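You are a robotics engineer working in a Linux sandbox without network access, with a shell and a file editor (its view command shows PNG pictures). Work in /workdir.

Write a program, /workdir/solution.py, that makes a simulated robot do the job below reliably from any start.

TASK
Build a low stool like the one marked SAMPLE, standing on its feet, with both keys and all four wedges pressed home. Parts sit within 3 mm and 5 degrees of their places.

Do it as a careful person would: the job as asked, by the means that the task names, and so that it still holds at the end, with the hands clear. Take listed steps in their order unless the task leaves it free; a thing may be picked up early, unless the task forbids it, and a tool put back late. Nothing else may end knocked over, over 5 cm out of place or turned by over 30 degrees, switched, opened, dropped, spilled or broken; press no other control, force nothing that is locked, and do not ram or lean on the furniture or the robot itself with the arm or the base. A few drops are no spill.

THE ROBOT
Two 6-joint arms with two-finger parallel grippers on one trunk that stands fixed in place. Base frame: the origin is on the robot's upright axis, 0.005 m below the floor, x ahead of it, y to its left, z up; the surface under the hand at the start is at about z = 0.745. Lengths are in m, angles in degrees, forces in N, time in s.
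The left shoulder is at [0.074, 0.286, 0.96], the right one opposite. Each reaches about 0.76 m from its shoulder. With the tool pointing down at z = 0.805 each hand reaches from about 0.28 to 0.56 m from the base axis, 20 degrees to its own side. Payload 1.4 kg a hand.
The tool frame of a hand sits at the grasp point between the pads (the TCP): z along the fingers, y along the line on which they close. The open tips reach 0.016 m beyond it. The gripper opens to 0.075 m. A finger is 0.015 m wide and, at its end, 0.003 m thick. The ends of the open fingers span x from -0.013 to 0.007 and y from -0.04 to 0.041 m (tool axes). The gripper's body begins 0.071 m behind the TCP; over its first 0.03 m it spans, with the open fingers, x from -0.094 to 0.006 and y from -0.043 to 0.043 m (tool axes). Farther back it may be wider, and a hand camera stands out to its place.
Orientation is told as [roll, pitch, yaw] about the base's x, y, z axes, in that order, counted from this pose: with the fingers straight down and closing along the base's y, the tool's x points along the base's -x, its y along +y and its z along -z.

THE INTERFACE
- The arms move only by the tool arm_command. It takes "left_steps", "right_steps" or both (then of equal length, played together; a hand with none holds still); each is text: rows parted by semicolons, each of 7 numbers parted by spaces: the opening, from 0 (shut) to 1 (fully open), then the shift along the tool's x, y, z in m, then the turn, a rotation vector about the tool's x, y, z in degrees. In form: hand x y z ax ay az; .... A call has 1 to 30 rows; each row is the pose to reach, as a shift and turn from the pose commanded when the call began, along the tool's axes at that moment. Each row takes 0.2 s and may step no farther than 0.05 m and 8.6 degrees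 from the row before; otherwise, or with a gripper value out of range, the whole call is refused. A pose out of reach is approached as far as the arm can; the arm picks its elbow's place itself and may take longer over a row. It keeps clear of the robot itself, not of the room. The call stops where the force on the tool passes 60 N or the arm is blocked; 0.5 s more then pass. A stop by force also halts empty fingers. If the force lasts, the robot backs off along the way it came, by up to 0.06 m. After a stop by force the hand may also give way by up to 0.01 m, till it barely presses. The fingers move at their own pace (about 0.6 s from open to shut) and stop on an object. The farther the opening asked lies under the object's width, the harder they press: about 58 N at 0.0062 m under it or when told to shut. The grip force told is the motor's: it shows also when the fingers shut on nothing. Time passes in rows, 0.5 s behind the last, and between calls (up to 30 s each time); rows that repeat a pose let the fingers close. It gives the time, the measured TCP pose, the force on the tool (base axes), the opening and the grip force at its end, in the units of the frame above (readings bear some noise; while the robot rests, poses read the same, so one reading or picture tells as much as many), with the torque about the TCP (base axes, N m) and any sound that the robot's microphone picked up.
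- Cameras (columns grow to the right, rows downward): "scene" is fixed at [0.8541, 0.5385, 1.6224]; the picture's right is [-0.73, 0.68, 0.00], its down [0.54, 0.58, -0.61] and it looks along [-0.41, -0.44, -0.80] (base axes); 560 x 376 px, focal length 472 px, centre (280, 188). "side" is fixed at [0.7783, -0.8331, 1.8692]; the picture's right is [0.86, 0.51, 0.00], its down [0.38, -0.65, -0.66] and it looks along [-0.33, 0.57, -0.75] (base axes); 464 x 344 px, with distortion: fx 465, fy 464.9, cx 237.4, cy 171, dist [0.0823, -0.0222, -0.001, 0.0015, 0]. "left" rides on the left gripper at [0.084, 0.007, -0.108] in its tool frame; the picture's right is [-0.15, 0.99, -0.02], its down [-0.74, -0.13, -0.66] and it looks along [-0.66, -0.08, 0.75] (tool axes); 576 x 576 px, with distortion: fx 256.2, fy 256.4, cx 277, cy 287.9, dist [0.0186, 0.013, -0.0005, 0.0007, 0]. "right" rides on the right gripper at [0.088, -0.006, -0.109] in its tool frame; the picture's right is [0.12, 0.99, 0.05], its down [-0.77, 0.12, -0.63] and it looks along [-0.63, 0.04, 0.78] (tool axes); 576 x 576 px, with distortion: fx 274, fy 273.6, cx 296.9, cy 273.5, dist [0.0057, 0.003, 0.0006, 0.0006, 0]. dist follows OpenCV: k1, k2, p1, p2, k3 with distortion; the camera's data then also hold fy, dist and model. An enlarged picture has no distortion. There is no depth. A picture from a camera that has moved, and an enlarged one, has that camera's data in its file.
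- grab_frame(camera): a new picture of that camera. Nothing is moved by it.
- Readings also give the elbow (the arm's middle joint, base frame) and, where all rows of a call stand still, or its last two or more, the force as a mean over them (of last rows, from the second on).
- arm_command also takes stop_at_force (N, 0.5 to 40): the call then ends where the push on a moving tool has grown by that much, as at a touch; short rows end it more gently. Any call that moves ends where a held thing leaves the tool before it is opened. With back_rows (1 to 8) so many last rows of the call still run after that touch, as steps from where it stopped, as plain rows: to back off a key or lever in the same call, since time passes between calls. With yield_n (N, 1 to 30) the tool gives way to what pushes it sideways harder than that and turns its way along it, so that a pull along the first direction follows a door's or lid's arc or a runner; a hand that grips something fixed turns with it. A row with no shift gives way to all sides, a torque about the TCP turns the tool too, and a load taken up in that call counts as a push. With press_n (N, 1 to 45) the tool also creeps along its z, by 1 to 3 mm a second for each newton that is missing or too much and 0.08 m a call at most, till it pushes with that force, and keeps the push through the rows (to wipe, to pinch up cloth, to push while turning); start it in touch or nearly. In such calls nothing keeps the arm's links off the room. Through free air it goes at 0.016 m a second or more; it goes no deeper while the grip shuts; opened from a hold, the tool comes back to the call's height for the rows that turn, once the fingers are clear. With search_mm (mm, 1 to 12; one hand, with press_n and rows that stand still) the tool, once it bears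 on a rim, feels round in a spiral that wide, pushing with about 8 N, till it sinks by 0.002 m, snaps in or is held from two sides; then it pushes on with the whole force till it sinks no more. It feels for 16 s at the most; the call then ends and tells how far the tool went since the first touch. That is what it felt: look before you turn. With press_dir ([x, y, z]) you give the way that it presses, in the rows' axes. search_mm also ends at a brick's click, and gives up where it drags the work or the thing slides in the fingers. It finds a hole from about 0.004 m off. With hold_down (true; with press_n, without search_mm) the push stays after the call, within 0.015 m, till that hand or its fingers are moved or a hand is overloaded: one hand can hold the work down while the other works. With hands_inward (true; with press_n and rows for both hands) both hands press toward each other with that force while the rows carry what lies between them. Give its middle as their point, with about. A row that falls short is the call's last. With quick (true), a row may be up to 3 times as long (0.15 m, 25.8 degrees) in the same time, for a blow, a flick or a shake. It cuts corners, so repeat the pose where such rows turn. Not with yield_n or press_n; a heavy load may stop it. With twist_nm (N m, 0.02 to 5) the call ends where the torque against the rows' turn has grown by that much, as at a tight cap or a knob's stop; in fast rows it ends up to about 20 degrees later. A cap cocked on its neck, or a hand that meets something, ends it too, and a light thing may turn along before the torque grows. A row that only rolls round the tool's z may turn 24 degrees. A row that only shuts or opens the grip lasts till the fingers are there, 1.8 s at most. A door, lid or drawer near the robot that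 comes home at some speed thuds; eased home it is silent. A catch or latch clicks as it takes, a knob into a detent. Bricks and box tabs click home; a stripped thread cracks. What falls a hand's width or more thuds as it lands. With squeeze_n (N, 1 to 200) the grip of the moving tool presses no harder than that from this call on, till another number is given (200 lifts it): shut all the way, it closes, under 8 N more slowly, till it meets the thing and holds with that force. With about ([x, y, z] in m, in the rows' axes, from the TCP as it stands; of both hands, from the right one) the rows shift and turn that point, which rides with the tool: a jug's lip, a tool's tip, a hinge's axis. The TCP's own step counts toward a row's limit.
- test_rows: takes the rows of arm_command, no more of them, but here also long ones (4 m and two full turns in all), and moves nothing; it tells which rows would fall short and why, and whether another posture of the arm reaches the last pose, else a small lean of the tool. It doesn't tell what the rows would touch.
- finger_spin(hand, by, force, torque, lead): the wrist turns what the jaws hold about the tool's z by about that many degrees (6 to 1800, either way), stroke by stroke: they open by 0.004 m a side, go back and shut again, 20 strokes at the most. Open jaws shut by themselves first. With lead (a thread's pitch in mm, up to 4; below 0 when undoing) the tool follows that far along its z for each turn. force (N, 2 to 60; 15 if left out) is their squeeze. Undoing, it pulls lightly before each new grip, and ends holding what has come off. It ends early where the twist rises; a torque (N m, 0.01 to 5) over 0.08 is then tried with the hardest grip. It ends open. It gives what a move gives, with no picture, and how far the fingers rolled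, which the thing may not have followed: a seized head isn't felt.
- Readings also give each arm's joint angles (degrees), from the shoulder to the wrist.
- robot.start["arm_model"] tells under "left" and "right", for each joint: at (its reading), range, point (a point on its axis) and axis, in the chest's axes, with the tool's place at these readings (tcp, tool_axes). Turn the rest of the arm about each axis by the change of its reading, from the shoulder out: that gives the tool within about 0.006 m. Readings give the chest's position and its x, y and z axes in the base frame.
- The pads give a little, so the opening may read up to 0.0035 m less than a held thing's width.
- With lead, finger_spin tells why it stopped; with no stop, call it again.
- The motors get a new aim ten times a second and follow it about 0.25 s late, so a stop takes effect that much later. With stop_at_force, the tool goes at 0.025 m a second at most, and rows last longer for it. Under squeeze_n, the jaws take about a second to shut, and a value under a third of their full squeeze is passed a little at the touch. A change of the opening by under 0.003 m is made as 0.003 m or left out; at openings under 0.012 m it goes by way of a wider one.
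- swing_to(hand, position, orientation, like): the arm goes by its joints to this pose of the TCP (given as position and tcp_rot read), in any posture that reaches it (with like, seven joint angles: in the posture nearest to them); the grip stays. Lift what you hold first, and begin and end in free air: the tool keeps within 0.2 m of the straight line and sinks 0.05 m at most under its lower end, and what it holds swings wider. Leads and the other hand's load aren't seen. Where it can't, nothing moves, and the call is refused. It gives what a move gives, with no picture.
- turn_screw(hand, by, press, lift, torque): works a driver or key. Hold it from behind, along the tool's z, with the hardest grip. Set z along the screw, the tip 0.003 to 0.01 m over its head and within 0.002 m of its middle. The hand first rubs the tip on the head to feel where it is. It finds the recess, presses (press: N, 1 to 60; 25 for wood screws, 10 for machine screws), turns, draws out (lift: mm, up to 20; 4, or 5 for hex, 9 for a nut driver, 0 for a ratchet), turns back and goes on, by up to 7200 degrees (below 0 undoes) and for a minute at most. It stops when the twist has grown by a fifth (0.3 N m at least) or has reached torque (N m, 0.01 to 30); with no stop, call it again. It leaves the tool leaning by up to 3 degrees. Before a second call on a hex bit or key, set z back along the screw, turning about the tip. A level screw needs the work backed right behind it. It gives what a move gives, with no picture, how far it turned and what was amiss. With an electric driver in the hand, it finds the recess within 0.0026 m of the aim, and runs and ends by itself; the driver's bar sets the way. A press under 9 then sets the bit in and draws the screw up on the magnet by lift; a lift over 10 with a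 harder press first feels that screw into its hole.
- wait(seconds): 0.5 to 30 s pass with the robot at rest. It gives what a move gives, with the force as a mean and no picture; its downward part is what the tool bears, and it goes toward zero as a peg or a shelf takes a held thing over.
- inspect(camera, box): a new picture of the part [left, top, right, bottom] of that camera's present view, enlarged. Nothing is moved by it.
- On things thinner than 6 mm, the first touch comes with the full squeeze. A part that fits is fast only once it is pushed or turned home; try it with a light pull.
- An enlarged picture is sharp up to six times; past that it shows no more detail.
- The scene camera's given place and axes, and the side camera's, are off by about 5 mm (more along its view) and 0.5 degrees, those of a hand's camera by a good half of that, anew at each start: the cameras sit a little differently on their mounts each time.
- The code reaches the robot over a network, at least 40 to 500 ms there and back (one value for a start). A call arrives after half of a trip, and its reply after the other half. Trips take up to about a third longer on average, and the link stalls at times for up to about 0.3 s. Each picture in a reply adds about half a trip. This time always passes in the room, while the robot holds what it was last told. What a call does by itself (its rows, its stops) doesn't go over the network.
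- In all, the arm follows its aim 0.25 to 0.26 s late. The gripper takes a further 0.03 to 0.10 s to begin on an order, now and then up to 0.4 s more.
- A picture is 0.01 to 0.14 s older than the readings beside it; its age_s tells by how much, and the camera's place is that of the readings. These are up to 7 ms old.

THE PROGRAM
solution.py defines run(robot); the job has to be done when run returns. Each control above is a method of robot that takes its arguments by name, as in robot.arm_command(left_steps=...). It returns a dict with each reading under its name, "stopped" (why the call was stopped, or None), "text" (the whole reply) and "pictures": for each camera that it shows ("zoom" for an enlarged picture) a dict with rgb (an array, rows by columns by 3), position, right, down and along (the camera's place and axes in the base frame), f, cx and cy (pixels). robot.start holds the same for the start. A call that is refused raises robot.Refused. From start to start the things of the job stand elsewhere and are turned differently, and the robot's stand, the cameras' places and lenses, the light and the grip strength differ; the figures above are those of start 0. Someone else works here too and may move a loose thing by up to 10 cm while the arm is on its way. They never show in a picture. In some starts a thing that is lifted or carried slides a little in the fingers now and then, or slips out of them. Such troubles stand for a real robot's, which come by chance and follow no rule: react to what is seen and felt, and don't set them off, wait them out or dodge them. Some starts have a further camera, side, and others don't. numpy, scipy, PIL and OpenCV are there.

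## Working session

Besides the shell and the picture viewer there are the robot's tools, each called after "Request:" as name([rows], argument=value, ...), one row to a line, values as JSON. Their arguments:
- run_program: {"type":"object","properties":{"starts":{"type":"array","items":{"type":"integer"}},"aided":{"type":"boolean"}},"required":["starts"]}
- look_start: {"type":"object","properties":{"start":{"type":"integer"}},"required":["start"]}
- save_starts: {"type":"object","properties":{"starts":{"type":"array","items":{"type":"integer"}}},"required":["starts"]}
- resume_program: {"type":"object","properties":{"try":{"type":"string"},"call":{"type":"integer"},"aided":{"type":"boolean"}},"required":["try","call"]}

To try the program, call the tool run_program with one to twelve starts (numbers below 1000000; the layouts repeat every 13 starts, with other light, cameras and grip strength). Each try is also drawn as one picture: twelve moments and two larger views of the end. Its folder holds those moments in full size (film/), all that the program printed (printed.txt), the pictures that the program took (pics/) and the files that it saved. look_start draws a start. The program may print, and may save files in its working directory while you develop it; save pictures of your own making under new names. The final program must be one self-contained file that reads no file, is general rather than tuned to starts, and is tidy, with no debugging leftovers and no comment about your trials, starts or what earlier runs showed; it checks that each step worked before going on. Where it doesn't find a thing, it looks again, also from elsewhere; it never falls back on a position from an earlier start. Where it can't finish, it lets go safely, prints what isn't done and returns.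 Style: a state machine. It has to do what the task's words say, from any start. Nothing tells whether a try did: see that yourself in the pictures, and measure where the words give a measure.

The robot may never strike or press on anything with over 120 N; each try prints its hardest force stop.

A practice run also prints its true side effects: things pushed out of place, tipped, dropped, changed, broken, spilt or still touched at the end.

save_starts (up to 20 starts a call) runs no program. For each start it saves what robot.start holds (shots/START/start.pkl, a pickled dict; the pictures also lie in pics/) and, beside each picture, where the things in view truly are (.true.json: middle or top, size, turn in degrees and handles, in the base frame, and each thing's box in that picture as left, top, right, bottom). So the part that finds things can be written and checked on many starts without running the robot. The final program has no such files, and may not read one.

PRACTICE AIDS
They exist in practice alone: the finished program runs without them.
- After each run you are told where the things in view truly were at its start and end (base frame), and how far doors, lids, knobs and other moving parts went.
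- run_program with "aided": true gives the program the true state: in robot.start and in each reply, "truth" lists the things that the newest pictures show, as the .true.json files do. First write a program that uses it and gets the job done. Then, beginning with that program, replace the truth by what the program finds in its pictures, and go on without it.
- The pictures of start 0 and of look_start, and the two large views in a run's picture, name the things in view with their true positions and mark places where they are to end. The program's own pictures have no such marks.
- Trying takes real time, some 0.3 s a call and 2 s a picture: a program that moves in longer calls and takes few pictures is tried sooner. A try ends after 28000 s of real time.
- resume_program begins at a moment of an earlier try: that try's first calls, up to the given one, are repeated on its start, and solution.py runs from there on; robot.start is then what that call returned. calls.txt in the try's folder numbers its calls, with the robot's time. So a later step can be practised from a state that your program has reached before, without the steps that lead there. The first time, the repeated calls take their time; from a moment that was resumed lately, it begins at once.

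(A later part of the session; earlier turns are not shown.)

```bash
cd /workdir && sed -n 1,420p src/h_plan.py
```

```text
# ----------------------------------------------------------------------------
# Choosing grasps, the building site and places to put parts aside
# ----------------------------------------------------------------------------

PAD = np.array([0.0015, 0.0, 0.010])
SPARE = 66  # how many millimetres the first end is drawn out till the second one stands
MOVE = 2.5  # the cost of putting a part down and taking it up again
DETOURS = {**dict.fromkeys(LOOSE, MOVE), "key": 10 * MOVE}  # the same by kind: a key stands on its tip meanwhile


def both_ways(*values):
    return sorted({sign * value for value in values for sign in (1, -1)})


# For each kind: the axis on which the fingers close, the width there, and the pads' places with their costs.
PINCHES = {
    "foot": [(0, 42, [((0, y, 7), (y / 45) ** 2) for y in both_ways(0, 20, 40, 60)])],
    "board": [(1, 56, [((x, 0, 7), (x / 45) ** 2) for x in both_ways(0, 25, 50, 75, 120)])],
    "stretcher": [(1, 24, [((x, 0, 20), (x / 60) ** 2) for x in both_ways(0, 25, 50, 70, 125)])],
    "end": [(0, 20, [((0, y, 90), (y / 45) ** 2) for y in both_ways(0, 25, 48)]),
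            (1, 30, [((0, y, 121), 1.2) for y in both_ways(34)])],
    "key": [(1, 10, [((0, 0, 55), 0.0)]), (0, 16.5, [((0, 0, 57), 1.0)])],
    "wedge": [(0, 19, [((0, 0, 28), 0.0)]), (1, 6.6, [((0, 0, 31), 6.0)])],
}
# The same for parts that have fallen over.
FALLEN_PINCHES = {
    **PINCHES,
    "foot": [(2, 24, [((-11, y, 12), (y / 30) ** 2) for y in both_ways(0, 25, 50)]),
             (0, 42, [((0, y, 4), (y / 30) ** 2) for y in both_ways(0, 25, 50)])],
    "board": [(2, 18, [((x, 16, 9), (x / 30) ** 2) for x in both_ways(0, 25, 50, 75)])],
    "stretcher": [(2, 44, [((x, 8, 22), (x / 30) ** 2) for x in both_ways(0, 25, 50, 75)])],
    "end": [(0, 20, [((0, 52, z), (z / 45 - 1.2) ** 2) for z in (15, 54, 93)]),
            (1, 50.6, [((-3, y, z), 0.0) for y in both_ways(37.7) for z in (49, 59)]),
            (2, 56.6, [((-5, y, 10.3), 1.0) for y in both_ways(0, 4)]),
            (1, 70, [((0, 0, -8), 1.2)]), PINCHES["end"][1]],
}
TILTS = (-30, -15, 0, 8, 16, 24, 32, 40, 46, 52)
FLIPS = (np.eye(4), HALF_TURN)

# The degrees that the joints and the metres that the hand should have to spare: as a rule, and at a pinch.
Margin = collections.namedtuple("Margin", "leeway room")
MARGINS = Margin(2.5, 0.001), Margin(0.5, -0.0012)

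Grasps = collections.namedtuple("Grasps", "T width cost")
Plan = collections.namedtuple("Plan", "arm flip grasp width opening way")


@functools.lru_cache(maxsize=64)
def make_grasps(kind, scale, rest):
    """Tool poses in the frame of a part that rests in some way, with the widths between the pads and the costs."""
    found, fingers = [], {side: finger_shape(side) for side in (1, -1)}
    lie = lying_pose(SHAPES[kind], scale, RESTS[kind][rest])
    clear = 0.0023 if rest and kind in PINS else 0.0038

    def is_free(T, opening):
        jaws = (Solid(finger, 1.0, T[None] @ pose(side * opening / 2 * Y)) for side, finger in fingers.items())
        return all(clearances(jaw, [Solid(SHAPES[kind], scale, lie)], 0.002) > 0.0015 for jaw in jaws)

    for axis, width, places in (FALLEN_PINCHES if rest else PINCHES)[kind]:
        if abs(lie[2, axis]) < 0.5:
            for (point, cost), side, tilt in itertools.product(places, (0, 180), TILTS + (-38,) * (rest > 0)):
                yaw = side + 90 * (abs(lie[0, axis]) > 0.5)
                T = tool_pose(apply(lie, np.array(point) * scale / 1000), yaw, tilt) @ pose(-PAD)
                T = lifted(T, max(clear - apply(T, fingers[1].corners)[:, 2].min(), 0))
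                if not rest or (tilt < 50 and is_free(T, width * scale / 1000 + 0.012)):
                    found.append((inv(lie) @ T, width * scale / 1000, cost + (tilt / 32) ** 2))
    return Grasps(*(np.array([row[i] for row in found]).reshape(shape) for i, shape in enumerate(((-1, 4, 4), -1, -1))))


def make_pokes(kind):
    """Tool poses that put the shut fingertips on a key's or wedge's head; a key's height shows only from its side."""
    found = []
    for yaw, tilt, x in itertools.product((0, 90, 180, 270), TILTS, (0, -3, 3)):
        tip = (0.0015 + 0.0055 * np.sign(tilt), 0, 0.016)
        T = tool_pose((x / 1000, 0, 0), yaw, tilt) @ pose(np.negative(tip))
        found.append((T, 0.0, (x / 6) ** 2 + (tilt / 32) ** 2 + 20 * (kind == "key" and yaw in (0, 180))))
    return Grasps(*map(np.array, zip(*found)))


def make_touches():
    """Tool poses that put the lowest point of the shut fingertips on the origin, leaning in any way."""
    found = []
    for yaw, tilt, roll in itertools.product(range(0, 360, 20), range(-30, 46, 15), both_ways(0, 18, 36, 50)):
        T = tool_pose((0, 0, 0), yaw, tilt) @ pose(R=rot(X, roll))
        tip = (0.0015, 0, 0.016) - np.sign(T[2, :3].round(2)) * (0.0055, 0.0022, 0)
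        found.append((T @ pose(-tip), 0.0, (tilt ** 2 + roll ** 2) / 45 ** 2))
    return Grasps(*map(np.array, zip(*found)))


def make_clamps():
    """Tool poses that put the open fingers astride the origin, closing along x."""
    found = [(tool_pose((0, 0, 0), yaw, tilt) @ pose(-PAD), 0.056, (tilt / 32) ** 2)
             for yaw in (90, 270) for tilt in TILTS]
    return Grasps(*map(np.array, zip(*found)))


class Slot:
    """A place in the stool, in millimetres, with the offsets along which its part comes and the slot that hosts it."""

    def __init__(self, kind, place, *offsets, lean=0.0, host=None):
        self.kind, self.place, self.offsets, self.part = kind, np.array(place, float), np.array(offsets, float), None
        self.lean, self.host, self.pushes, self.limit, self.driven = lean, host, 0, 0.0, False

    def home(self, scale):
        return pose(self.place * scale / 1000, rot(Y, self.lean))

    def way(self, scale):
        return np.array([self.home(scale) @ pose(offset * scale / 1000) for offset in self.offsets])


def make_slots():
    """The stool's places in the order of building."""
    feet = [Slot("foot", (x, 0, 0), (0, 0, 40), (0, 0, 0)) for x in (-95, 95)]
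    first = Slot("end", (-95, 0, 24), (0, 0, 35), (0, 0, 0), host=feet[0])
    stretcher = Slot("stretcher", (0, 0, 56), (6, 0, 10), (-SPARE, 0, 0))
    second = Slot("end", (95, 0, 24), (0, 0, 35), (-24, 0, 0), (0, 0, 0), host=feet[1])
    keys = [Slot("key", (109.8 * side, 0, 59.6), (0, 0, 44), (0, 0, 24), lean=3.6 * side, host=stretcher)
            for side in (-1, 1)]
    boards = [Slot("board", (0, y, 134), (0, 0, 32), (0, 0, 0)) for y in (-34, 34)]
    wedges = [Slot("wedge", (end.place[0], y, 138), (0, 0, 24), (0, 0, 6), host=end)
              for end in (first, second) for y in (-34, 34)]
    return [*feet, first, stretcher, second, *keys, *boards, *wedges]


# Where the slots stand in that order. The threaded ones are filled while the first end is held.
FIRST, STRETCHER, SECOND = 2, 3, 4
FEET, FRAME, THREADED, KEYS, WEDGES = slice(2), slice(5), slice(3, 5), slice(5, 7), slice(9, 13)


def flat_poses(x, y, z, yaw):
    poses = np.tile(np.eye(4), (len(x), 1, 1))
    poses[:, :3, :3] = Rotation.from_rotvec(np.outer(yaw, Z), degrees=True).as_matrix()
    poses[:, 0, 3], poses[:, 1, 3], poses[:, 2, 3] = x, y, z
    return poses


def is_on_end(kind, T):
    """Whether a part at a pose stands on its tip or stub, as it does in its rack."""
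    return kind not in LOOSE and tilt_of(T) < 45


def way_down(spot):
    return np.array([lifted(spot, 0.04), spot])


def cheapest(poses, costs, count):
    """Yield the cheapest of some poses with a finite cost, leaving out those close to one that came before."""
    tried = []
    for T in poses[np.argsort(costs)[:np.isfinite(costs).sum()]]:
        if len(tried) < count and not any(is_near(T, other, 0.025, 15) for other in tried):
            tried.append(T)
            yield T


def patch(low, high):
    """Points that cover a rectangle on the bench."""
    x, y = np.meshgrid(*(np.linspace(a, b, int((b - a) / 0.015) + 2) for a, b in zip(low[:2], high[:2])))
    return np.column_stack([x.ravel(), y.ravel(), np.zeros(x.size)])


def plan_gaps(points, poses, solids):
    """For each pose, how far the points stay from some solids as seen from above."""
    cell, origin = 0.002, WORK_AREA[0] - 0.2
    grid = np.ones(((WORK_AREA[1] + 0.2 - origin) / cell).astype(int)[::-1], np.uint8)
    for shape, size, T in solids:
        corners = (apply(T, shape.corners * size)[:, :2] - origin) / cell
        cv2.fillConvexPoly(grid, cv2.convexHull(corners.round().astype(np.int32)), 0)
    moved = points @ poses[:, :2, :3].transpose(0, 2, 1) + poses[:, None, :2, 3]
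    return lookup(cv2.distanceTransform(grid, cv2.DIST_L2, 5), (moved - origin) / cell).min(1) * cell


class Planner:
    def __init__(self, rig, parts, slots, edge):
        self.rig, self.scene, self.parts, self.slots, self.edge = rig, rig.scene, parts, slots, edge
        racked = np.mean([part.world()[:3, 3] for part in parts if part.kind not in LOOSE], axis=0)
        self.holder, self.builder = (rig.arms[hand] for hand in (HANDS if racked[1] < 0 else HANDS[::-1]))
        across = [apply(inv(edge) @ T, shape.corners * size)[:, 0] for shape, size, T in rig.things()]
        self.span = np.concatenate(across).min() - 0.03, np.concatenate(across).max() + 0.08
        self.stool = self.scene.add(Node("stool", rig.bench, np.eye(4)), 0, 0)
        self.holding, self.visited = [], []

    @property
    def site(self):
        return self.stool.world()

    def grasps(self, kind, T=WORLD):
        return make_grasps(kind, round(self.scene.scale, 3), rest_of(kind, T))

    def solid(self, kind, T):
        return Solid(SHAPES[kind], self.scene.scale, T)

    def arms_for(self, kind):
        return [self.builder] if kind in ("end", "stretcher") else [self.builder, self.holder]

    # -- grasps --------------------------------------------------------------

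    def opening_for(self, arm, start, grasp, width, obstacles, margin):
        """How far to open the fingers to come down freely on a grasp, or None."""
        path = inverse(arm.hand, np.array([lifted(start @ grasp, h) for h in (0, 0.012, 0.025, 0.045)]))
        for slack in (0.02, 0.012):
            opening = min(width + slack, FULL_OPENING)
            if self.rig.room(arm, path, opening, obstacles, limit=0.003).min() > 0.0015 + margin.room / 2:
                return opening
        return None

    def crossing(self, arm, tools):
        """An infinite cost for the tool poses at which the builder would reach past the hand on the first end."""
        end = apply(self.site, (self.slots[FIRST].place - SPARE * X) * self.scene.scale / 1000)
        beyond = np.cross(end - arm.shoulder, tools[..., :3, 3] - arm.shoulder)[..., 2] * arm.side < 0
        return np.where(beyond & (arm is self.builder), np.inf, 0.0)

    def is_covered(self, kind, T, obstacles):
        """Whether a part that lies at a pose would strike one of some obstacles if it were lifted."""
        risen = self.solid(kind, np.array([lifted(T, height) for height in (0.015, 0.03, 0.045, 0.06)]))
        return not is_on_end(kind, T) and clearances(risen, obstacles, 0.002).min() < -0.004

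    def choose(self, kind, start, way, arms, obstacles, wary=(), margin=MARGINS[0], flips=FLIPS):
        """The easiest plan to take a part, either way round, from a pose along a way; None if there is none.

        The arm stays clear of the obstacles, and well clear of the wary ones."""
        if self.is_covered(kind, start, [*obstacles, *wary]):
            return None
        grasps, options = self.grasps(kind, start), []
        for arm, flip in itertools.product(arms, flips):
            tools = np.array([start, lifted(start, 0.045), *way @ flip])[:, None] @ grasps.T
            strains = arm.strain(tools, margin.leeway) + (self.crossing(arm, tools) if wary else 0)
            costs = grasps.cost + strains[:2].max(0) + strains[2:].max(0)
            options += [(cost, arm, flip, flip @ T, width)
                        for cost, T, width in zip(costs, grasps.T, grasps.width) if np.isfinite(cost)]
        best, around = (np.inf, None), [*obstacles, *wary, self.solid(kind, start)]
        for cost, arm, flip, grasp, width in sorted(options, key=lambda option: option[0])[:150]:
            path = inverse(arm.hand, way @ grasp)
            if cost < best[0] and self.rig.room(arm, path, width + 0.008, obstacles, limit=0.002).min() > margin.room:
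                opening = self.opening_for(arm, start @ flip, grasp, width, around, margin)
                gap = min(clearances(body, wary, 0.05).min() for body, _ in arm.bodies(path, width + 0.02))
                if opening and gap > 0.009 + 3 * margin.room and cost + 40 * (0.05 - gap) < best[0]:
                    best = cost + 40 * (0.05 - gap), Plan(arm, flip, grasp, width, opening, way)
        return best[1]

    def approach(self, grasps, way, obstacles):
        """The easiest plan for an empty hand to follow a way in one of some poses."""
        for margin in MARGINS:
            strains = {arm: arm.strain(way[:, None] @ grasps.T, margin.leeway).max(0) for arm in self.rig.free_arms()}
            options = [(cost + strain, arm, T, width) for arm in strains
                       for strain, T, width, cost in zip(strains[arm], *grasps) if np.isfinite(strain)]
            for _, arm, T, width in sorted(options, key=lambda option: option[0]):
                path = inverse(arm.hand, way @ T)
                if self.rig.room(arm, path, width, obstacles, limit=0.003).min() > 0.0015 + margin.room:
                    return Plan(arm, np.eye(4), T, width, width, way)
        raise Setback("no hand can get at a key or wedge")

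    def hand_costs(self, arm, grasps, poses, obstacles, slack):
        """The costs of grasps, infinite where the hand alone would touch obstacles at one of a part's poses."""
        costs = grasps.cost.copy()
        for width in np.unique(grasps.width):
            own = np.flatnonzero(grasps.width == width)
            for body, extra in arm.hand_bodies((poses[:, None] @ grasps.T[own]).reshape(-1, 4, 4), width + slack):
                gaps = np.minimum(clearances(body, obstacles, 0.006), heights(body) - self.rig.floor()) - extra
                costs[own[gaps.reshape(len(poses), -1).min(0) < 0.0015]] = np.inf
        return costs

    def taking_costs(self, arm, kind, start, obstacles):
        """The costs of each grasp on a part that lies at a pose among obstacles."""
        grasps, poses = self.grasps(kind, start), np.array([start, lifted(start, 0.02), lifted(start, 0.045)])
        if self.is_covered(kind, start, obstacles):
            return grasps.cost + np.inf
        return (self.hand_costs(arm, grasps, poses, obstacles + [self.solid(kind, start)], 0.012)
                + arm.strain(poses[::2, None] @ grasps.T).max(0))

    @staticmethod
    def lying_costs(arm, grasps, spots):
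        """The costs of each grasp on a part at each of some free spots."""
        return grasps.cost + np.maximum(*(arm.strain(lifted(spots, h)[:, None] @ grasps.T) for h in (0, 0.045)))

    def twins(self, kind):
        """For each grasp, the one that it becomes when the part is turned by half a turn."""
        T = self.grasps(kind).T
        return np.abs((HALF_TURN @ T)[:, None] - T).sum((2, 3)).argmin(1)

    # -- the stages of the job, as they should come --------------------------

    def built(self, slot, site):
        """The solids of the stool just before a slot is filled."""
        scale, count = self.scene.scale, self.slots.index(slot)
        drawn = pose(-SPARE * scale / 1000 * X) if count in (STRETCHER, SECOND) else np.eye(4)
        return [self.solid(other.kind, site @ (drawn if other.place[0] <= 0 else np.eye(4)) @ other.home(scale))
                for other in self.slots[:count]]

    def supply(self, kind, parts):
        """The parts of a kind in the order of their use, which begins on the holder's side."""
        shoulder = self.holder.links[0].T
        return sorted((part for part in parts if part.kind == kind), key=lambda part: distance(part.world(), shoulder))

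    def waiting(self, slot, layout, part=None):
        """The solids around the stool just before a slot is filled, with the parts lying as a layout tells."""
        count = self.slots.index(slot)
        kinds = {other.kind for other in self.slots[count:]}
        gone = [other.part for other in self.slots[:count]] + [part]
        return self.rig.things(self.parts) + [self.solid(other.kind, T) for other, T in layout.items()
                                              if other.kind in kinds and other not in gone]

    def hold(self, slot, end, shift, obstacles, margin=MARGINS[0]):
        """A plan to bring an end from where it stands to its slot, shifted along the stool by some millimetres."""
        scale = self.scene.scale
        goal = self.site @ slot.home(scale) @ pose(shift * scale / 1000 * X)
        arm = self.holder if slot is self.slots[FIRST] else self.builder
        return self.choose("end", end, np.array([end, goal]), [arm], obstacles, (), margin, FLIPS[:1])

    def delivery(self, part, start, slot, layout, margin=MARGINS[0]):
        """A plan that would take a part from a pose into a slot when its turn comes, or None."""
        scale = self.scene.scale
        obstacles = self.waiting(slot, layout, part) + self.built(slot, self.site)
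        way = self.site @ slot.way(scale)
        wary = self.holding if slot in self.slots[THREADED] else []
        return self.choose(part.kind, start, way, self.arms_for(part.kind), obstacles, wary, margin)

    # -- the site ------------------------------------------------------------

    def zone(self):
        """The rectangle, in the stool's frame, that building needs."""
        return np.array([(-141 - SPARE, -82, 0), (130, 82, 100)]) * self.scene.scale / 1000

    def on_bench(self, points, poses):
        """For each pose, how far the points lie within the bench's known part."""
        local = inv(self.edge) @ poses
        x, y = np.moveaxis(points @ local[:, :2, :3].transpose(0, 2, 1) + local[:, None, :2, 3], 2, 0)
        return np.minimum.reduce([y, x - self.span[0], self.span[1] - x]).min(1)

    def sites(self, layout):
        """The easiest poses for the stool, judged by the arms' reach."""
        scale, floor = self.scene.scale, self.rig.floor()
        grid = np.meshgrid(np.arange(0.2, 0.65, 0.015), np.arange(-0.3, 0.31, 0.015), np.arange(0, 360, 10))
        x, y, yaw = (axis.ravel() for axis in grid)
        sites = flat_poses(x, y, floor, yaw)
        feet = np.vstack([patch(*np.array([(x - 21, -82), (x + 21, 82)]) * scale / 1000) for x in (-95 - SPARE, 95)])
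        sites = sites[self.on_bench(feet, sites) > 0]
        fixed = self.rig.things([part for part in self.parts if part.kind in LOOSE])
        room = np.minimum(self.on_bench(feet, sites) + 0.012, plan_gaps(patch(*self.zone()), sites, fixed))
        sites, costs = sites[room > 0.015], 0.05 / room[room > 0.015]

        def reach(arm, tools, own):
            """At each site, the least cost among some sequences of tool poses."""
            usable = np.flatnonzero(np.isfinite(own))
            totals = [(own[usable] + arm.strain(part[:, None, None] @ tools[:, usable]).max(1)).min(1, initial=np.inf)
                      for part in np.array_split(sites, len(sites) // 300 + 1)]
            return np.concatenate(totals)

        origin = pose(floor * Z)
        for slot in sorted(self.slots, key=lambda slot: -slot.place[2]):
            grasps, way = self.grasps(slot.kind), slot.way(scale)
            tools, kin = way[[0, -1], None] @ grasps.T, self.supply(slot.kind, layout)
            if slot.kind not in LOOSE:
                kin = kin[[other for other in self.slots if other.kind == slot.kind].index(slot):]
            around = {part: T for part, T in layout.items() if part in kin or part.kind != slot.kind}
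            options = []
            for arm in self.arms_for(slot.kind):
                placing = self.hand_costs(arm, grasps, origin @ way, self.built(slot, origin), 0.008)
                taking = np.min([self.taking_costs(arm, slot.kind, layout[part], self.waiting(slot, around, part))
                                 for part in (kin if slot.kind in LOOSE else kin[:1])], axis=0)
                taking = np.minimum(taking, taking[self.twins(slot.kind)]) - grasps.cost
                options.append(reach(arm, tools, placing + np.minimum(taking, DETOURS.get(slot.kind, np.inf))))
            costs = costs + np.min(options, axis=0)
            if slot is self.slots[FIRST]:
                way = np.array([lifted(way[-1], 0.045), shifted(way[-1], -SPARE * scale / 1000 * X)])
                costs += reach(self.holder, way[:, None] @ grasps.T, grasps.cost)
            if slot.kind == "key":
                head = apply(slot.home(scale), SHAPES["key"].high * Z * scale)
                pokes, way = make_pokes("key"), np.array([pose(head + height * Z) for height in (0.045, 0)])
                own = self.hand_costs(self.builder, pokes, origin @ way, self.built(slot, origin), 0.0)
                costs += np.min([reach(arm, way[:, None] @ pokes.T, own) for arm in self.rig.arms.values()], axis=0)
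            sites, costs = sites[np.isfinite(costs)], costs[np.isfinite(costs)]
            if DEBUG>1: print("   ",slot.kind,slot.place,len(sites))
            if not len(sites):
                return []
        for part, T in layout.items():
            if part.kind in ("board", "stretcher"):
                costs += MOVE * (plan_gaps(patch(*self.zone()), sites, [self.solid(part.kind, T)]) < 0.02)
        if DEBUG: print('sites',len(sites),np.sort(costs)[:5])
        return cheapest(sites, costs, 40)

    def choose_site(self):
        """Settle on the easiest site at which the whole job can be played through; tell whether there is one."""
        layout = {part: part.world() for part in self.parts}
        options = itertools.product(MARGINS, self.sites(layout))
        verdicts = (self.can_clear(dict(layout)) for margin, site in options if self.can_build(site, layout, margin))
        return any(itertools.islice(verdicts, 12))

    def can_build(self, site, layout, margin):
        """Take a site, and tell whether the racked parts can be built in there; at a pinch, keys change hands."""
        self.stool.T = lifted(site, -self.rig.floor())
        first, racked = self.slots[FIRST], {part: T for part, T in layout.items() if part.kind not in LOOSE}
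        hold = self.hold(first, site @ first.home(self.scene.scale), -SPARE, self.waiting(first, racked), margin)
        if hold is None:
            return False
        self.holding = self.holder.solids(inverse(self.holder.hand, hold.way[-1] @ hold.grasp), hold.width)

        def can_go(part, slot):
            return (self.delivery(part, racked[part], slot, racked, margin)
                    or (margin is MARGINS[-1] and self.aside(part, racked, [slot])))

        for slot in self.slots:
            if slot.kind not in LOOSE:
                part = next((part for part in self.supply(slot.kind, racked) if can_go(part, slot)), None)
                if DEBUG and not part: print('  no delivery',slot.kind,slot.place)
                if part is None:
                    return False
                del racked[part]
        return True

    def can_clear(self, layout):
        """Whether the feet can be set on the site, and the other loose parts be laid ready."""
        placed = {}
        for _ in range(12):
            if len(placed) == 2 and not self.unready(layout):
                return True
            move = self.next_move(layout, placed)
            if move is None:
                if DEBUG: print('  stuck',[p.kind for p in self.unready(layout)],len(placed))
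```

```bash
cd /workdir && sed -n 420,680p src/h_plan.py
```

```text
                if DEBUG: print('  stuck',[p.kind for p in self.unready(layout)],len(placed))
                return False
            part, slot, plan = move
            layout[part] = plan.way[-1]
            if DEBUG: print('  move',part.kind,plan.arm.hand,'slot' if slot else 'aside',plan.way[-1][:2,3].round(2),round(yaw_of(plan.way[-1])),'tilt',round(180-tilt_of(plan.grasp)),'at',apply(plan.grasp,PAD)*1000); getattr(self,'log',[]).append((part,plan.way[-1]))
            if slot:
                placed[part] = slot
        return False

    # -- readying the loose parts --------------------------------------------

    def zone_solid(self):
        return Solid(Shape([box(*(self.zone().T.ravel() * 1000))], creases=False), 1.0, self.site)

    def goals(self, kind):
        return [slot for slot in self.slots if slot.kind == kind and slot.part is None]

    def footprint(self, kind, T):
        """Points in a part's frame that cover what it covers of the bench at a pose."""
        R = resting(kind, T)
        corners = SHAPES[kind].corners @ R.T * self.scene.scale
        return patch(corners.min(0), corners.max(0)) @ R

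    def is_on_site(self, kind, T):
        return plan_gaps(self.footprint(kind, T), T[None], [self.zone_solid()])[0] < 0.012

    def is_in_the_way(self, part):
        """Whether a part lies or leans on another thing, or lies on the site without being a foot."""
        kind, T = part.kind, part.world()
        lean, height = tilt_of(T @ pose(R=resting(kind, T).T)), heights(self.solid(kind, T[None]))[0] - self.rig.floor()
        return lean > 5 or height > 0.005 or (kind != "foot" and self.is_on_site(kind, T))

    def is_ready(self, part, T, layout, slots):
        """Whether a part lying at a pose is off the site and can later be taken from there to any of some slots."""
        return not self.is_on_site(part.kind, T) and all(self.delivery(part, T, slot, layout) for slot in slots)

    def unready(self, layout):
        """The boards and the stretcher that have to be moved before the first end is stood up."""
        return [part for part, T in layout.items() if part.kind in ("board", "stretcher") and not self.slots[FIRST].part
                and not self.is_ready(part, T, layout, self.goals(part.kind))]

    def next_move(self, layout, placed):
        """The next (part, slot or None, plan) that clears the site or sets a foot on it; None if there is none."""
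        unready = sorted(self.unready(layout), key=lambda part: part.kind != "stretcher")
        for part in unready:
            plan = self.aside(part, layout, self.goals(part.kind))
            if plan:
                return part, None, plan
        feet = [part for part in layout if part.kind == "foot" and part not in placed]
        for part in unready + feet:
            plan = self.tug(part, layout)
            if plan:
                return part, None, plan
        slots = [slot for slot in self.slots[FEET] if slot not in placed.values()]
        for slot, part in itertools.product(slots, feet):
            way, others = self.site @ slot.way(self.scene.scale), self.waiting(self.slots[0], layout, part)
            if clearances(self.solid("foot", way[-1:]), others, 0.01)[0] > 0.008:
                plan = self.choose("foot", layout[part], way, self.rig.free_arms(), others, self.rig.busy())
                if plan:
                    return part, slot, plan
        for part in feet:
            plan = self.aside(part, layout, slots)
            if plan:
                return part, None, plan
        return None

    def is_fresh(self, kind, poses):
        """For each pose, whether no part of a kind has been put about there before."""
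        fresh = np.ones(len(poses), bool)
        for T in (T for other, T in self.visited if other == kind):
            fresh &= np.abs((poses - T) * (1, 1, 1, 10)).max((1, 2)) > 0.3
        return fresh

    def free_spots(self, kind, T, others):
        """Poses on the bench for a part lying as it does at a pose, with their crowding and their gap to the site."""
        lie = lying_pose(SHAPES[kind], self.scene.scale, resting(kind, T))
        x, y, yaw = np.random.default_rng(2).uniform((0.2, -0.75, 0), (0.7, 0.75, 360), (12000, 3)).T
        spots, outline = flat_poses(x, y, self.rig.floor(), yaw) @ lie, self.footprint(kind, T)
        room = np.minimum(plan_gaps(outline, spots, others), self.on_bench(outline, spots) + 0.005)
        free = np.flatnonzero(room > 0.018)[:2500]
        spots, room = (values[free[self.is_fresh(kind, spots[free])]] for values in (spots, room))
        return spots, 0.05 / np.minimum(room, 0.08), plan_gaps(outline, spots, [self.zone_solid()])

    def parking(self, arm):
        """A free place on which a hand can set its load down as it lay; failing that, the one that it came from."""
        part = arm.load
        spots, crowding, off_site = self.free_spots(part.kind, arm.source, self.rig.things() + self.rig.partner(arm))
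        tools = spots @ inv(part.T)
        costs = crowding + (off_site < 0.02) + np.maximum(arm.strain(tools), arm.strain(lifted(tools, 0.04)))
        usable = (index for index in np.argsort(costs)[:100] if np.isfinite(costs[index]))
        return next((spots[index] for index in usable if self.is_passable(arm, spots[[index]])), arm.source)

    def is_passable(self, arm, way):
        """Whether a hand can take its load along a way as it holds it now."""
        tools = way @ inv(arm.load.T)
        return (arm.leeway(tools).min() > -1
                and self.rig.room(arm, inverse(arm.hand, tools), arm.gripped, self.rig.things()).min() > -0.003)

    def aside(self, part, layout, slots):
        """A plan that puts a part where it can later be taken to its slot, or a step nearer to that."""
        scale, kind, start = self.scene.scale, part.kind, layout[part]
        grasps, arms = self.grasps(kind, start), self.rig.free_arms()
        if not len(grasps.T) or (is_on_end(kind, start) and kind != "key"):
            return None
        others, margin = self.waiting(self.slots[0], layout, part), MARGINS[rest_of(kind, start) > 0]
        spots, crowding, off_site = self.free_spots(kind, start, others)
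        lying = {arm: self.lying_costs(arm, grasps, spots) for arm in self.rig.arms.values()}
        bring = np.min([(lying[arm] + self.taking_costs(arm, kind, start, others)).min(1) for arm in arms], axis=0)
        onward = []
        for slot in slots:
            wary = self.holding * (slot in self.slots[THREADED])
            around, options = self.built(slot, self.site) + wary, []
            for arm, flip in itertools.product(self.arms_for(kind), FLIPS):
                way = self.site @ slot.way(scale) @ flip
                placing = self.hand_costs(arm, grasps, way, around, 0.008) + arm.strain(way[:, None] @ grasps.T).max(0)
                taking = lying[arm] + (self.crossing(arm, spots[:, None] @ grasps.T) if wary else 0)
                options.append((taking + placing).min(1))
            onward.append(np.min(options, axis=0))
        if kind == "foot":
            later = np.min(onward, axis=0) + crowding
        else:
            nearness = np.where(off_site > 0.022, 0.05 / np.maximum(off_site, 0.01), np.inf)
            later = np.max(onward, axis=0) + crowding + nearness
        by_grasp = {}

        def leads_on(spot):
            if not by_grasp:
                return kind == "foot" or self.is_ready(part, spot, layout, slots)
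            return any(np.isfinite(self.taking_costs(arm, kind, spot, others) + by_grasp[arm]).any() for arm in arms)

        for _ in range(4):
            costs = bring + later
            for spot in filter(leads_on, cheapest(spots, costs, 30)):
                plan = self.choose(kind, start, way_down(spot), arms, others, self.rig.busy(), margin)
                if plan:
                    return plan
            later = np.where(np.isfinite(costs), np.inf, later)
            by_grasp = {arm: (lying[arm] + later[:, None]).min(0, initial=np.inf) for arm in arms}
            later = np.min([(lying[arm] + by_grasp[arm]).min(1) for arm in arms], axis=0)
            later += crowding + MOVE * (off_site < 0.022)
        return None

    def rolled_ways(self, kind, start, others, roll):
        """Ways that set a part down rolled by some degrees toward its next face, and each arm's costs per grasp."""
        grasps, arms = self.grasps(kind, start), self.rig.free_arms()
        rest = rest_of(kind, start)
        before, after = (pose(R=RESTS[kind][rest - back]) for back in (0, (roll > 0) * (rest if kind in PINS else 1)))
        spots, crowding, off_site = self.free_spots(kind, after, others)
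        onward = np.min([self.lying_costs(arm, self.grasps(kind, after), spots).min(1) for arm in arms], axis=0)
        spots = spots @ inv(after) @ blend(before, after, roll / 90)
        spots = lifted(spots, self.rig.floor() + 0.001 - heights(self.solid(kind, spots)).min(initial=1))
        ways = spots[:, None] @ np.array([pose(0.045 * before[2, :3]), np.eye(4)])
        return ways, {arm: (onward + crowding + MOVE * (off_site < 0.03))[:, None]
                      + self.hand_costs(arm, grasps, spots[:1], [], 0.002)
                      + arm.strain(ways[:, :, None] @ grasps.T).max(1) for arm in arms}

    def tipping(self, part, layout, rolls):
        """A plan that rolls a part by one of some angles; failing that, one that lays it where it can be rolled."""
        kind, start, others = part.kind, layout[part], self.waiting(self.slots[0], layout, part)
        rolling, later = {}, 0.0
        for roll in (*rolls, 0):
            ways, placing = self.rolled_ways(kind, start, others, roll)
            if roll:
                rolling = {arm: costs.min(0) for arm, costs in placing.items()}
            else:
                later = np.min([(placing[arm] + rolling[arm]).min(1, initial=40) for arm in placing], axis=0)
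            options = []
            for arm in placing:
                costs = (self.taking_costs(arm, kind, start, others) + placing[arm]).min(1) + later
                options += [(cost, arm, way) for cost, way in zip(costs, ways) if np.isfinite(cost)]
            if DEBUG: print('  tip options',roll,len(options),np.sort([o[0] for o in options])[:5])
            for _, arm, way in sorted(options, key=lambda option: option[0])[:60]:
                plan = self.choose(kind, start, way, [arm], others, self.rig.busy(), MARGINS[1], FLIPS[:1])
                if plan:
                    return plan
        return None

    def is_cornered(self, part, layout):
        """Whether no free hand can take a part squarely as it lies."""
        others = self.waiting(self.slots[0], layout, part)
        return not any(np.isfinite(self.taking_costs(arm, part.kind, layout[part], others)).any()
                       for arm in self.rig.free_arms())

    def tug(self, part, layout):
        """For a part that no hand can take squarely: a plan to take it askew, so that the closing fingers turn it."""
        kind, start, arms = part.kind, layout[part], self.rig.free_arms()
        grasps, others = self.grasps(kind, start), self.waiting(self.slots[0], layout, part)
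        if not self.is_cornered(part, layout) or self.is_covered(kind, start, others):
            return None
        options = []
        for arm, skew, (grasp, width, cost) in itertools.product(arms, both_ways(10, 20, 30), zip(*grasps)):
            pivot = apply(start @ grasp, PAD)
            swung = np.array([pose(pivot, rot(Z, share * skew)) @ pose(-pivot) @ start for share in (0.3, 0.65, 1)])
            strain = arm.strain(np.array([swung[-1], lifted(swung[-1], 0.045)]) @ grasp).max()
            if np.isfinite(strain):
                options.append((cost + strain + (skew / 20) ** 2, arm, swung, grasp, width))
        for _, arm, swung, grasp, width in sorted(options, key=lambda option: option[0]):
            path = inverse(arm.hand, np.array([lifted(swung[-1] @ grasp, h) for h in (0, 0.012, 0.025, 0.045)]))
            if (self.rig.room(arm, path, FULL_OPENING, others + [self.solid(kind, start)], limit=0.003).min() > 0.002
                    and clearances(self.solid(kind, swung), others, 0.01).min() > 0.006):
                inward = unit((arm.shoulder - start[:3, 3]) * (1, 1, 0))
                spots = np.array([shifted(swung[-1], pull * inward) for pull in (0.06, 0.03, 0.0)])
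                free = ((clearances(self.solid(kind, spots), others, 0.02) > 0.018)
                        & (self.on_bench(self.footprint(kind, start), spots) > 0))
                spot = spots[free.argmax() if free.any() else -1]
                return Plan(arm, inv(start) @ swung[-1], grasp, width, FULL_OPENING, way_down(spot))
        return None

    def shift(self, part, layout, slots):
        """A plan that brings a part a step nearer to some slots; for a lying key that may mean standing it up."""
        plan = self.aside(part, layout, slots) or self.tug(part, layout)
        if plan is None and part.kind == "key" and not is_on_end("key", layout[part]):
            return self.tipping(part, layout, (90,))
        return plan

    def crown(self, kind, T, others):
        """A point on top of a part at a pose, near its middle but well off its holes and off other things."""
        shape, scale = SHAPES[kind], self.scene.scale
        eye, reach = apply(T, shape.middle * scale) + Z, min(shape.radius / 10, 0.007)
        offsets = np.array(list(itertools.product(*2 * [both_ways(0, 0.025, 0.05)], [0])))
        crowding = np.maximum(0.04 - plan_gaps(eye[None], np.array([pose(offset) for offset in offsets]), others), 0)
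        for offset in offsets[np.argsort(np.linalg.norm(offsets, axis=1) + 2 * crowding)]:
            rays = offset - Z + reach * np.array([0 * X, X, -X, Y, -Y])
            depths = shape.cast(apply(inv(T), eye) / scale, rays @ T[:3, :3] / scale)[0]
            if depths.max() < depths.min() + 0.01:
                return eye + depths[0] * rays[0]
        raise Setback("the %s offers no face to the fingertips" % kind)

    def drag(self, part, layout):
        """For a part that no hand can take at all: a plan to draw it into the open under the shut fingertips."""
        rig, kind, start = self.rig, part.kind, layout[part]
        others, outline, arms = self.waiting(self.slots[0], layout, part), self.footprint(kind, start), rig.free_arms()
        touches, crown, options = make_touches(), pose(self.crown(kind, start, others)), []
        touching = {arm: self.hand_costs(arm, touches, crown[None], others, 0.0) for arm in arms}
        tools = inv(start) @ crown @ touches.T
        for heading, count in itertools.product(range(0, 360, 15), (4, 7, 11, 16)):
            way = np.array([shifted(start, 0.01 * step * rot(Z, heading) @ self.edge[:3, 0]) for step in range(count)])
            gaps, inside = clearances(self.solid(kind, way), others, 0.003), self.on_bench(outline, way)
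            fall = crown[2, 3] - rig.ground(crown[:3, 3] + (way[-1] - start)[:3, 3])
            free = gaps.min() > gaps[0] - 0.002 and inside[-1] > min(inside[0] - 0.001, 0.01)
            if free and (fall < 0.08 or kind not in PINS) and self.is_fresh(kind, way)[-1]:
                taking = min(self.taking_costs(arm, kind, way[-1], others).min(initial=np.inf) for arm in arms)
                reach = min(math.dist(way[-1, :2, 3], arm.shoulder[:2]) for arm in arms)
                room = min(plan_gaps(outline, way[-1:], others)[0], 0.05)
                afterward = min(taking, 4 + 20 * max(reach, 0.4)) + 0.1 / (room + 0.005)
                for arm in arms:
                    costs = afterward + 0.08 * count + touching[arm] + arm.strain(way[[0, -1], None] @ tools).max(0)
                    options += [(cost, arm, T, way) for cost, T in zip(costs, tools) if np.isfinite(cost)]
        for _, arm, T, way in sorted(options, key=lambda option: option[0]):
            paths = (inverse(arm.hand, poses @ T) for poses in (way_down(way[-1]), way, lifted(way, 0.012)))
            if all(rig.room(arm, path, 0.0, others + rig.busy(), limit=0.003).min() > 0.002 for path in paths):
                return Plan(arm, np.eye(4), T, 0.0, 0.0, way)
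        return None
```

```bash
cd /workdir && sed -n 1,140p src/i_skill.py; sed -n 120,266p src/e_arm.py
```

```text
# ----------------------------------------------------------------------------
# Handling parts
# ----------------------------------------------------------------------------

HOVER = 0.045


def is_amiss(report, node):
    """Whether a fit's report says that a thing doesn't show where it should."""
    share, weight = report.get(node, (1, 0))
    return (share * weight + 3) / (weight + 3) < 0.5


class Hands:
    """Taking, carrying and releasing parts, with a look before and after each."""

    def __init__(self, rig):
        self.rig, self.scene = rig, rig.scene
        self.towed = {}

    def mm(self, x, y, z):
        """A shift in the stool's millimetres."""
        return pose(np.array([x, y, z]) * self.scene.scale / 1000)

    def middle(self, node):
        return apply(node.world(), node.shape.middle * self.scene.scale)

    def lowest(self, node, T=None):
        """The height of a thing's lowest point, as it is or at a pose."""
        return heights(self.scene.solid(node, (node.world() if T is None else T)[None]))[0]

    # -- looking -------------------------------------------------------------

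    def unsettle(self, node, millimetres):
        """Allow that a thing has slid in the fingers, or on what it stands on."""
        holder = next((arm for arm in self.rig.arms.values() if arm.load is node), None)
        if holder:
            self.scene.loosen(node, *millimetres * np.array([(1, 0.05, 1), (0.1, 1.4, 0.1)]), holder.tool.T)
        else:
            self.scene.loosen(node, *millimetres * np.array([(1, 1, 0), (0, 0, 0.5)]), WORLD)

    def follow(self):
        """A foot goes where the end that stands in it goes."""
        for foot, end in self.towed.items():
            T = end.world()
            self.scene.reset(foot, self.rig.bench, flat_pose(*T[:2, 3], 0, yaw_of(T)), (1, 1, 0), (0, 0, 1))

    def shove(self, node, millimetres):
        """Allow that a thing, with all that it is built into, has been shifted well."""
        root = next(link for link in node.chain() if link.parent.parent is None)
        self.unsettle(root, millimetres)
        if root is not node:
            self.scene.loosen(node, 1.5, 1.5)

    def pictures(self, arms, point=None, span=0.15):
        """Views from some hands, and close ones round a point from all cameras that see it; anew if a hand stirs."""
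        rig = self.rig
        close = [name for name, camera in rig.cameras.items() if point is not None
                 and distance(camera.world(), pose(point)) > 1.1 * span and rig.sees(name, point, span)]
        for _ in range(3):
            views = [rig.picture(arm.hand) for arm in arms]
            tools = [arm.tool.T for arm in arms]
            views += [rig.picture(name, point, span) for name in close[::-1]][::-1]
            if all(is_near(arm.tool.T, T, 0.0002, 0.04) for arm, T in zip(arms, tools)):
                break
            if DEBUG: print('   stirred')
        return views

    def compare(self, views, subjects=(), shift=6):
        """Fit the scene to some views, in which the subjects may have shifted by some millimetres."""
        self.follow()
        report = self.rig.fit(views, subjects, lambda node: self.shove(node, shift))
        if DEBUG: DEBUG.looked(self, views, report, subjects)
        return report

    def watch(self, arms, subjects=(), point=None, span=0.15, shift=6):
        """Look with some hands, and closely round a point; the subjects must show about where expected."""
        report = self.compare(self.pictures(arms, point, span), subjects, shift)
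        for node in subjects:
            if is_amiss(report, node):
                raise Setback("the %s isn't where it should be" % node.kind, node)
        return report

    def look_round(self, point, span, count=3):
        """Go to places from which the free hands see a point, the best one last, and yield the views at each."""
        for arm, T in self.rig.vantages(point, span, count)[::-1]:
            with contextlib.suppress(NoWay):
                self.go(arm, T, FULL_OPENING)
                yield self.pictures([arm], point, span)

    def examine(self, arm, part, subjects=()):
        """Look at a part with one hand; at a small one also closely."""
        small = part.shape.radius < 0.05
        return self.watch([arm], [part, *subjects], self.middle(part) if small else None, 0.1)

    # -- moving --------------------------------------------------------------

    def rest(self, arm, turn=45, wary=()):
        """Put an empty hand up and aside, well clear of the other arm, looking toward the middle of the bench."""
        usual, wary = tool_pose((0.29, 0.34 * arm.side, 1.02), -turn * arm.side, 15), [*wary, *self.rig.partner(arm)]
        for swing in (0, 20, 40, 60):
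            T = pose(arm.shoulder, rot(Z, swing * arm.side)) @ pose(-arm.shoulder) @ usual
            bodies = arm.bodies([inverse(arm.hand, T)], FULL_OPENING)
            if all(clearances(body, wary, 0.07)[0] > 0.06 for body, _ in bodies):
                break
        if not is_near(arm.tool.T, T, 0.04, 10):
            self.rig.travel(arm, T)

    def go(self, arm, T, opening=None):
        """Take a tool through free air to a pose; the other hand first makes room, if it is empty.

        The fingers go to an opening on the way, or beforehand where it is tight."""
        for other in self.rig.free_arms():
            if other is not arm and arm.leeway(T) > -1:
                self.rest(other, wary=arm.solids(inverse(arm.hand, T), arm.width))
        if opening is not None:
            arm.grip, obstacles = opening / FULL_OPENING, self.rig.things() + self.rig.partner(arm)
            if self.rig.room(arm, [inverse(arm.hand, T)], arm.width, obstacles)[0] < 0.003:
                self.rig.set_grip(arm, opening)
        self.rig.travel(arm, T)

    @staticmethod
    def tool_for(arm, T):
        """The tool's pose that gives its load a pose."""
        return T @ inv(arm.load.T)

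    def bring(self, arm, *poses, step=0.012, forces=()):
        """Take a load straight through some poses, its origin exerting a force at each."""
        leads = [arm.yielding(force, T[:3, 3]) for force, T in zip(forces, poses)]
        self.rig.glide(arm, *[self.tool_for(arm, T) for T in poses], step=step, leads=leads)

    def carry(self, arm, T, subjects=()):
        """Take a load through free air to a pose, and see how it sits in the fingers there."""
        self.go(arm, self.tool_for(arm, T))
        self.unsettle(arm.load, 0.4)
        self.examine(arm, arm.load, subjects)

    def line_up(self, arm, goal, subjects, mouths, helpers=()):
                        for side in (1, -1)]
        self.links = [scene.add(Node(hand + " link", None, np.eye(4), shape, "robot")) for shape in link_shapes()]
        self.q = np.delete(np.array(robot.start[hand + "_joint angles"], float), 2)
        self.lean, self.lead = np.zeros(6), np.zeros(6)
        self.aim = self.q.copy()
        self.grip, self.width, self.force = 1.0, FULL_OPENING, np.zeros(3)
        self.load, self.gripped, self.fumbles = None, 0.0, 0
        self.source = self.way_out = None
        self.sense(robot.start)

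    def read_pose(self, reply):
        turn = Rotation.from_euler("xyz", reply[self.hand + "_tcp_rot"], degrees=True).as_matrix()
        return pose(reply[self.hand + "_position"], turn @ DOWN)

    def sense(self, reply):
        self.width = reply[self.hand + "_width"]
        self.force = np.array(reply.get(self.hand + "_mean force", reply[self.hand + "_ft_force"]), float)
        q = inverse(self.hand, self.read_pose(reply))
        listed = np.delete(np.array(reply[self.hand + "_joint angles"], float), 2)
        self.locate(q if np.abs(q - listed).max() < 0.5 else listed)

    def sense_picture(self, data):
        """A hand's picture carries a newer reading of that hand."""
        q = inverse(self.hand, camera_pose(data) @ inv(self.mount))
        if np.abs(q - self.q).max() < 3:
            self.locate(q)

    def locate(self, q):
        """Pose the arm's nodes from read joint angles; what has moved is known less well."""
        scene = self.scene
        keep = np.exp(-np.abs(q - self.q) / 3.0 - 0.02)
        scene.values = scene.values.copy()
        scene.values[self.wander] *= keep
        scene.cov[self.wander, :] *= keep[:, None]
        scene.cov[:, self.wander] *= keep
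        scene.cov[self.wander, self.wander] += (1 - keep ** 2) * np.radians(WANDER[int(self.load is not None)]) ** 2
        self.q = q
        frames = joint_frames(self.hand, self.joints())
        T = self.tool.T = frames[-1]
        local = np.kron(np.eye(2), T[:3, :3].T) @ jacobian(self.hand, frames, T[:3, 3])
        nudged = self.skewing(joint_frames(self.hand, q), 1e-5 * np.eye(7, 6))
        self.tool.basis = np.hstack([local, local, local @ np.radians(nudged[:6] - nudged[6]).T / 1e-5])
        for link, frame in zip(self.links, frames[1:4]):
            link.T = frame
        gap = self.width if self.load is None else self.gripped
        for finger, side in zip(self.fingers, (1, -1)):
            finger.T = pose((0, side * gap / 2, 0))

    def skewing(self, frames, nudges=0.0):
        """The angles by which the joints are off through the shift and turn of the whole workspace."""
        point, twist = frames[-1, :3, 3], np.eye(6)
        twist[:3, 3:] = np.cross(np.eye(3), point - self.shoulder).T
        effect = np.linalg.lstsq(jacobian(self.hand, frames, point), twist, rcond=None)[0]
        return bounded(np.degrees((self.scene.values[self.skew] + nudges) @ effect.T))

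    def error(self, q):
        """True joint angles less read ones, at some read ones."""
        values, frames = self.scene.values, joint_frames(self.hand, q)
        steady = np.degrees(values[self.errors] + values[self.wander]) - BACKLASH * self.lean
        return steady + sag(self.hand, frames) + self.skewing(frames)

    def joints(self):
        return self.q + self.error(self.q)

    def reading(self, true):
        """What the motors would read at some true joint angles."""
        q = true
        for _ in range(12):
            miss = true - q - self.error(q)
            q = q + 0.85 * miss
            if np.abs(miss).max() < 0.01:
                break
        return q

    def leeway(self, T):
        """Roughly how many degrees the motors stay within their limits at a tool pose or a stack of them."""
        shift, turn = 0.1 * self.scene.values[self.skew].reshape(2, 3)
        true = inverse(self.hand, T)
        nudged = inverse(self.hand, pose(self.shoulder + shift, turned(turn)) @ pose(-self.shoulder) @ T)
        read = true - bounded(10 * (nudged - true)) - np.degrees(self.scene.values[self.errors])
        return np.fmin(leeway(read), (true[..., 2] - 22) / 2)

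    def strain(self, T, least=2.5):
        """A cost for tool poses that grows toward the arm's limits and is infinite within some degrees of them."""
        room = self.leeway(T)
        return np.where(room > least, 30 / np.maximum(room + 1, 1) ** 1.5, np.inf)

    def trim(self, gain=1.0):
        """At rest in free air: correct the reckoned command by the reading."""
        self.aim = self.aim + gain * (self.q + FRICTION * self.lean - self.aim)

    def levers(self, point):
        """The shift of a point of the tool per radian of each joint."""
        return jacobian(self.hand, joint_frames(self.hand, self.joints()), point)[:3]

    def yielding(self, force, point):
        """The angles by which the command must lead the joints for a point of the tool to push with a force."""
        return np.degrees(self.levers(point).T @ force / STIFFNESS)

    def bearing(self, T, force, point):
        """The pose and lead with which a point of the tool yields to a force upward only, from a pose."""
        lead = self.yielding(force, point)
        return lifted(T, -self.levers(point)[2] @ np.radians(lead)), lead

    def hand_bodies(self, tools, opening):
        """The hand's solids at a stack of tool poses, each with the extra room that it should get."""
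        for finger, side in zip(self.fingers, (1, -1)):
            yield Solid(finger.shape, 1.0, tools @ pose((0, side * opening / 2, 0))), 0.0
        yield Solid(self.palm.shape, 1.0, tools), 0.003

    def bodies(self, path, opening, carried=()):
        """The same for the whole arm and its load along a path of joint angles."""
        frames = np.array([joint_frames(self.hand, q) for q in path])
        yield from self.hand_bodies(frames[:, -1], opening)
        for shape, size, T in carried:
            yield Solid(shape, size, frames[:, -1] @ T), 0.0
        for index, link in enumerate(self.links):
            yield Solid(link.shape, 1.0, frames[:, index + 1]), 0.008

    def solids(self, q, opening):
        return [Solid(shape, size, T[0]) for (shape, size, T), _ in self.bodies([q], opening)]

    def rows(self, path, leads=()):
        """Rows that take the true joints along a path, the command leading them by some angles."""
        last, at = self.aim, self.joints()
        rows = []
        for q, self.lead in itertools.zip_longest(path, leads, fillvalue=np.zeros(6)):
            self.lean = np.clip(self.lean + (q - at) / (0.25 * FRICTION), -1, 1)
            at = q
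            aim = self.reading(q) + FRICTION * self.lean + self.lead
            aim = np.clip(aim, JOINT_LIMITS[:, 0] + 0.3, JOINT_LIMITS[:, 1] - 0.3)
            rows += [(step, self.lean) for step in self._steps(last, aim)]
            last = aim
        return rows

    def _steps(self, start, goal):
        """Joint angles from start to goal, close enough together for a row each."""
        for count in itertools.count(int(np.abs(goal - start).max() / 9.0) + 1):
            steps = np.linspace(start, goal, count + 1)
            tools = [forward(self.hand, q) for q in steps]
            if all(distance(A, B) < 0.045 and angle_between(A, B) < 7.8 for A, B in zip(tools, tools[1:])):
                return steps[1:]

    def text(self, rows):
        origin = inv(forward(self.hand, self.aim))
        steps = [origin @ forward(self.hand, aim) for aim, _ in rows]
        return "; ".join(" ".join("%.6f" % v for v in (self.grip, *T[:3, 3], *np.degrees(rotvec(T)))) for T in steps)
```

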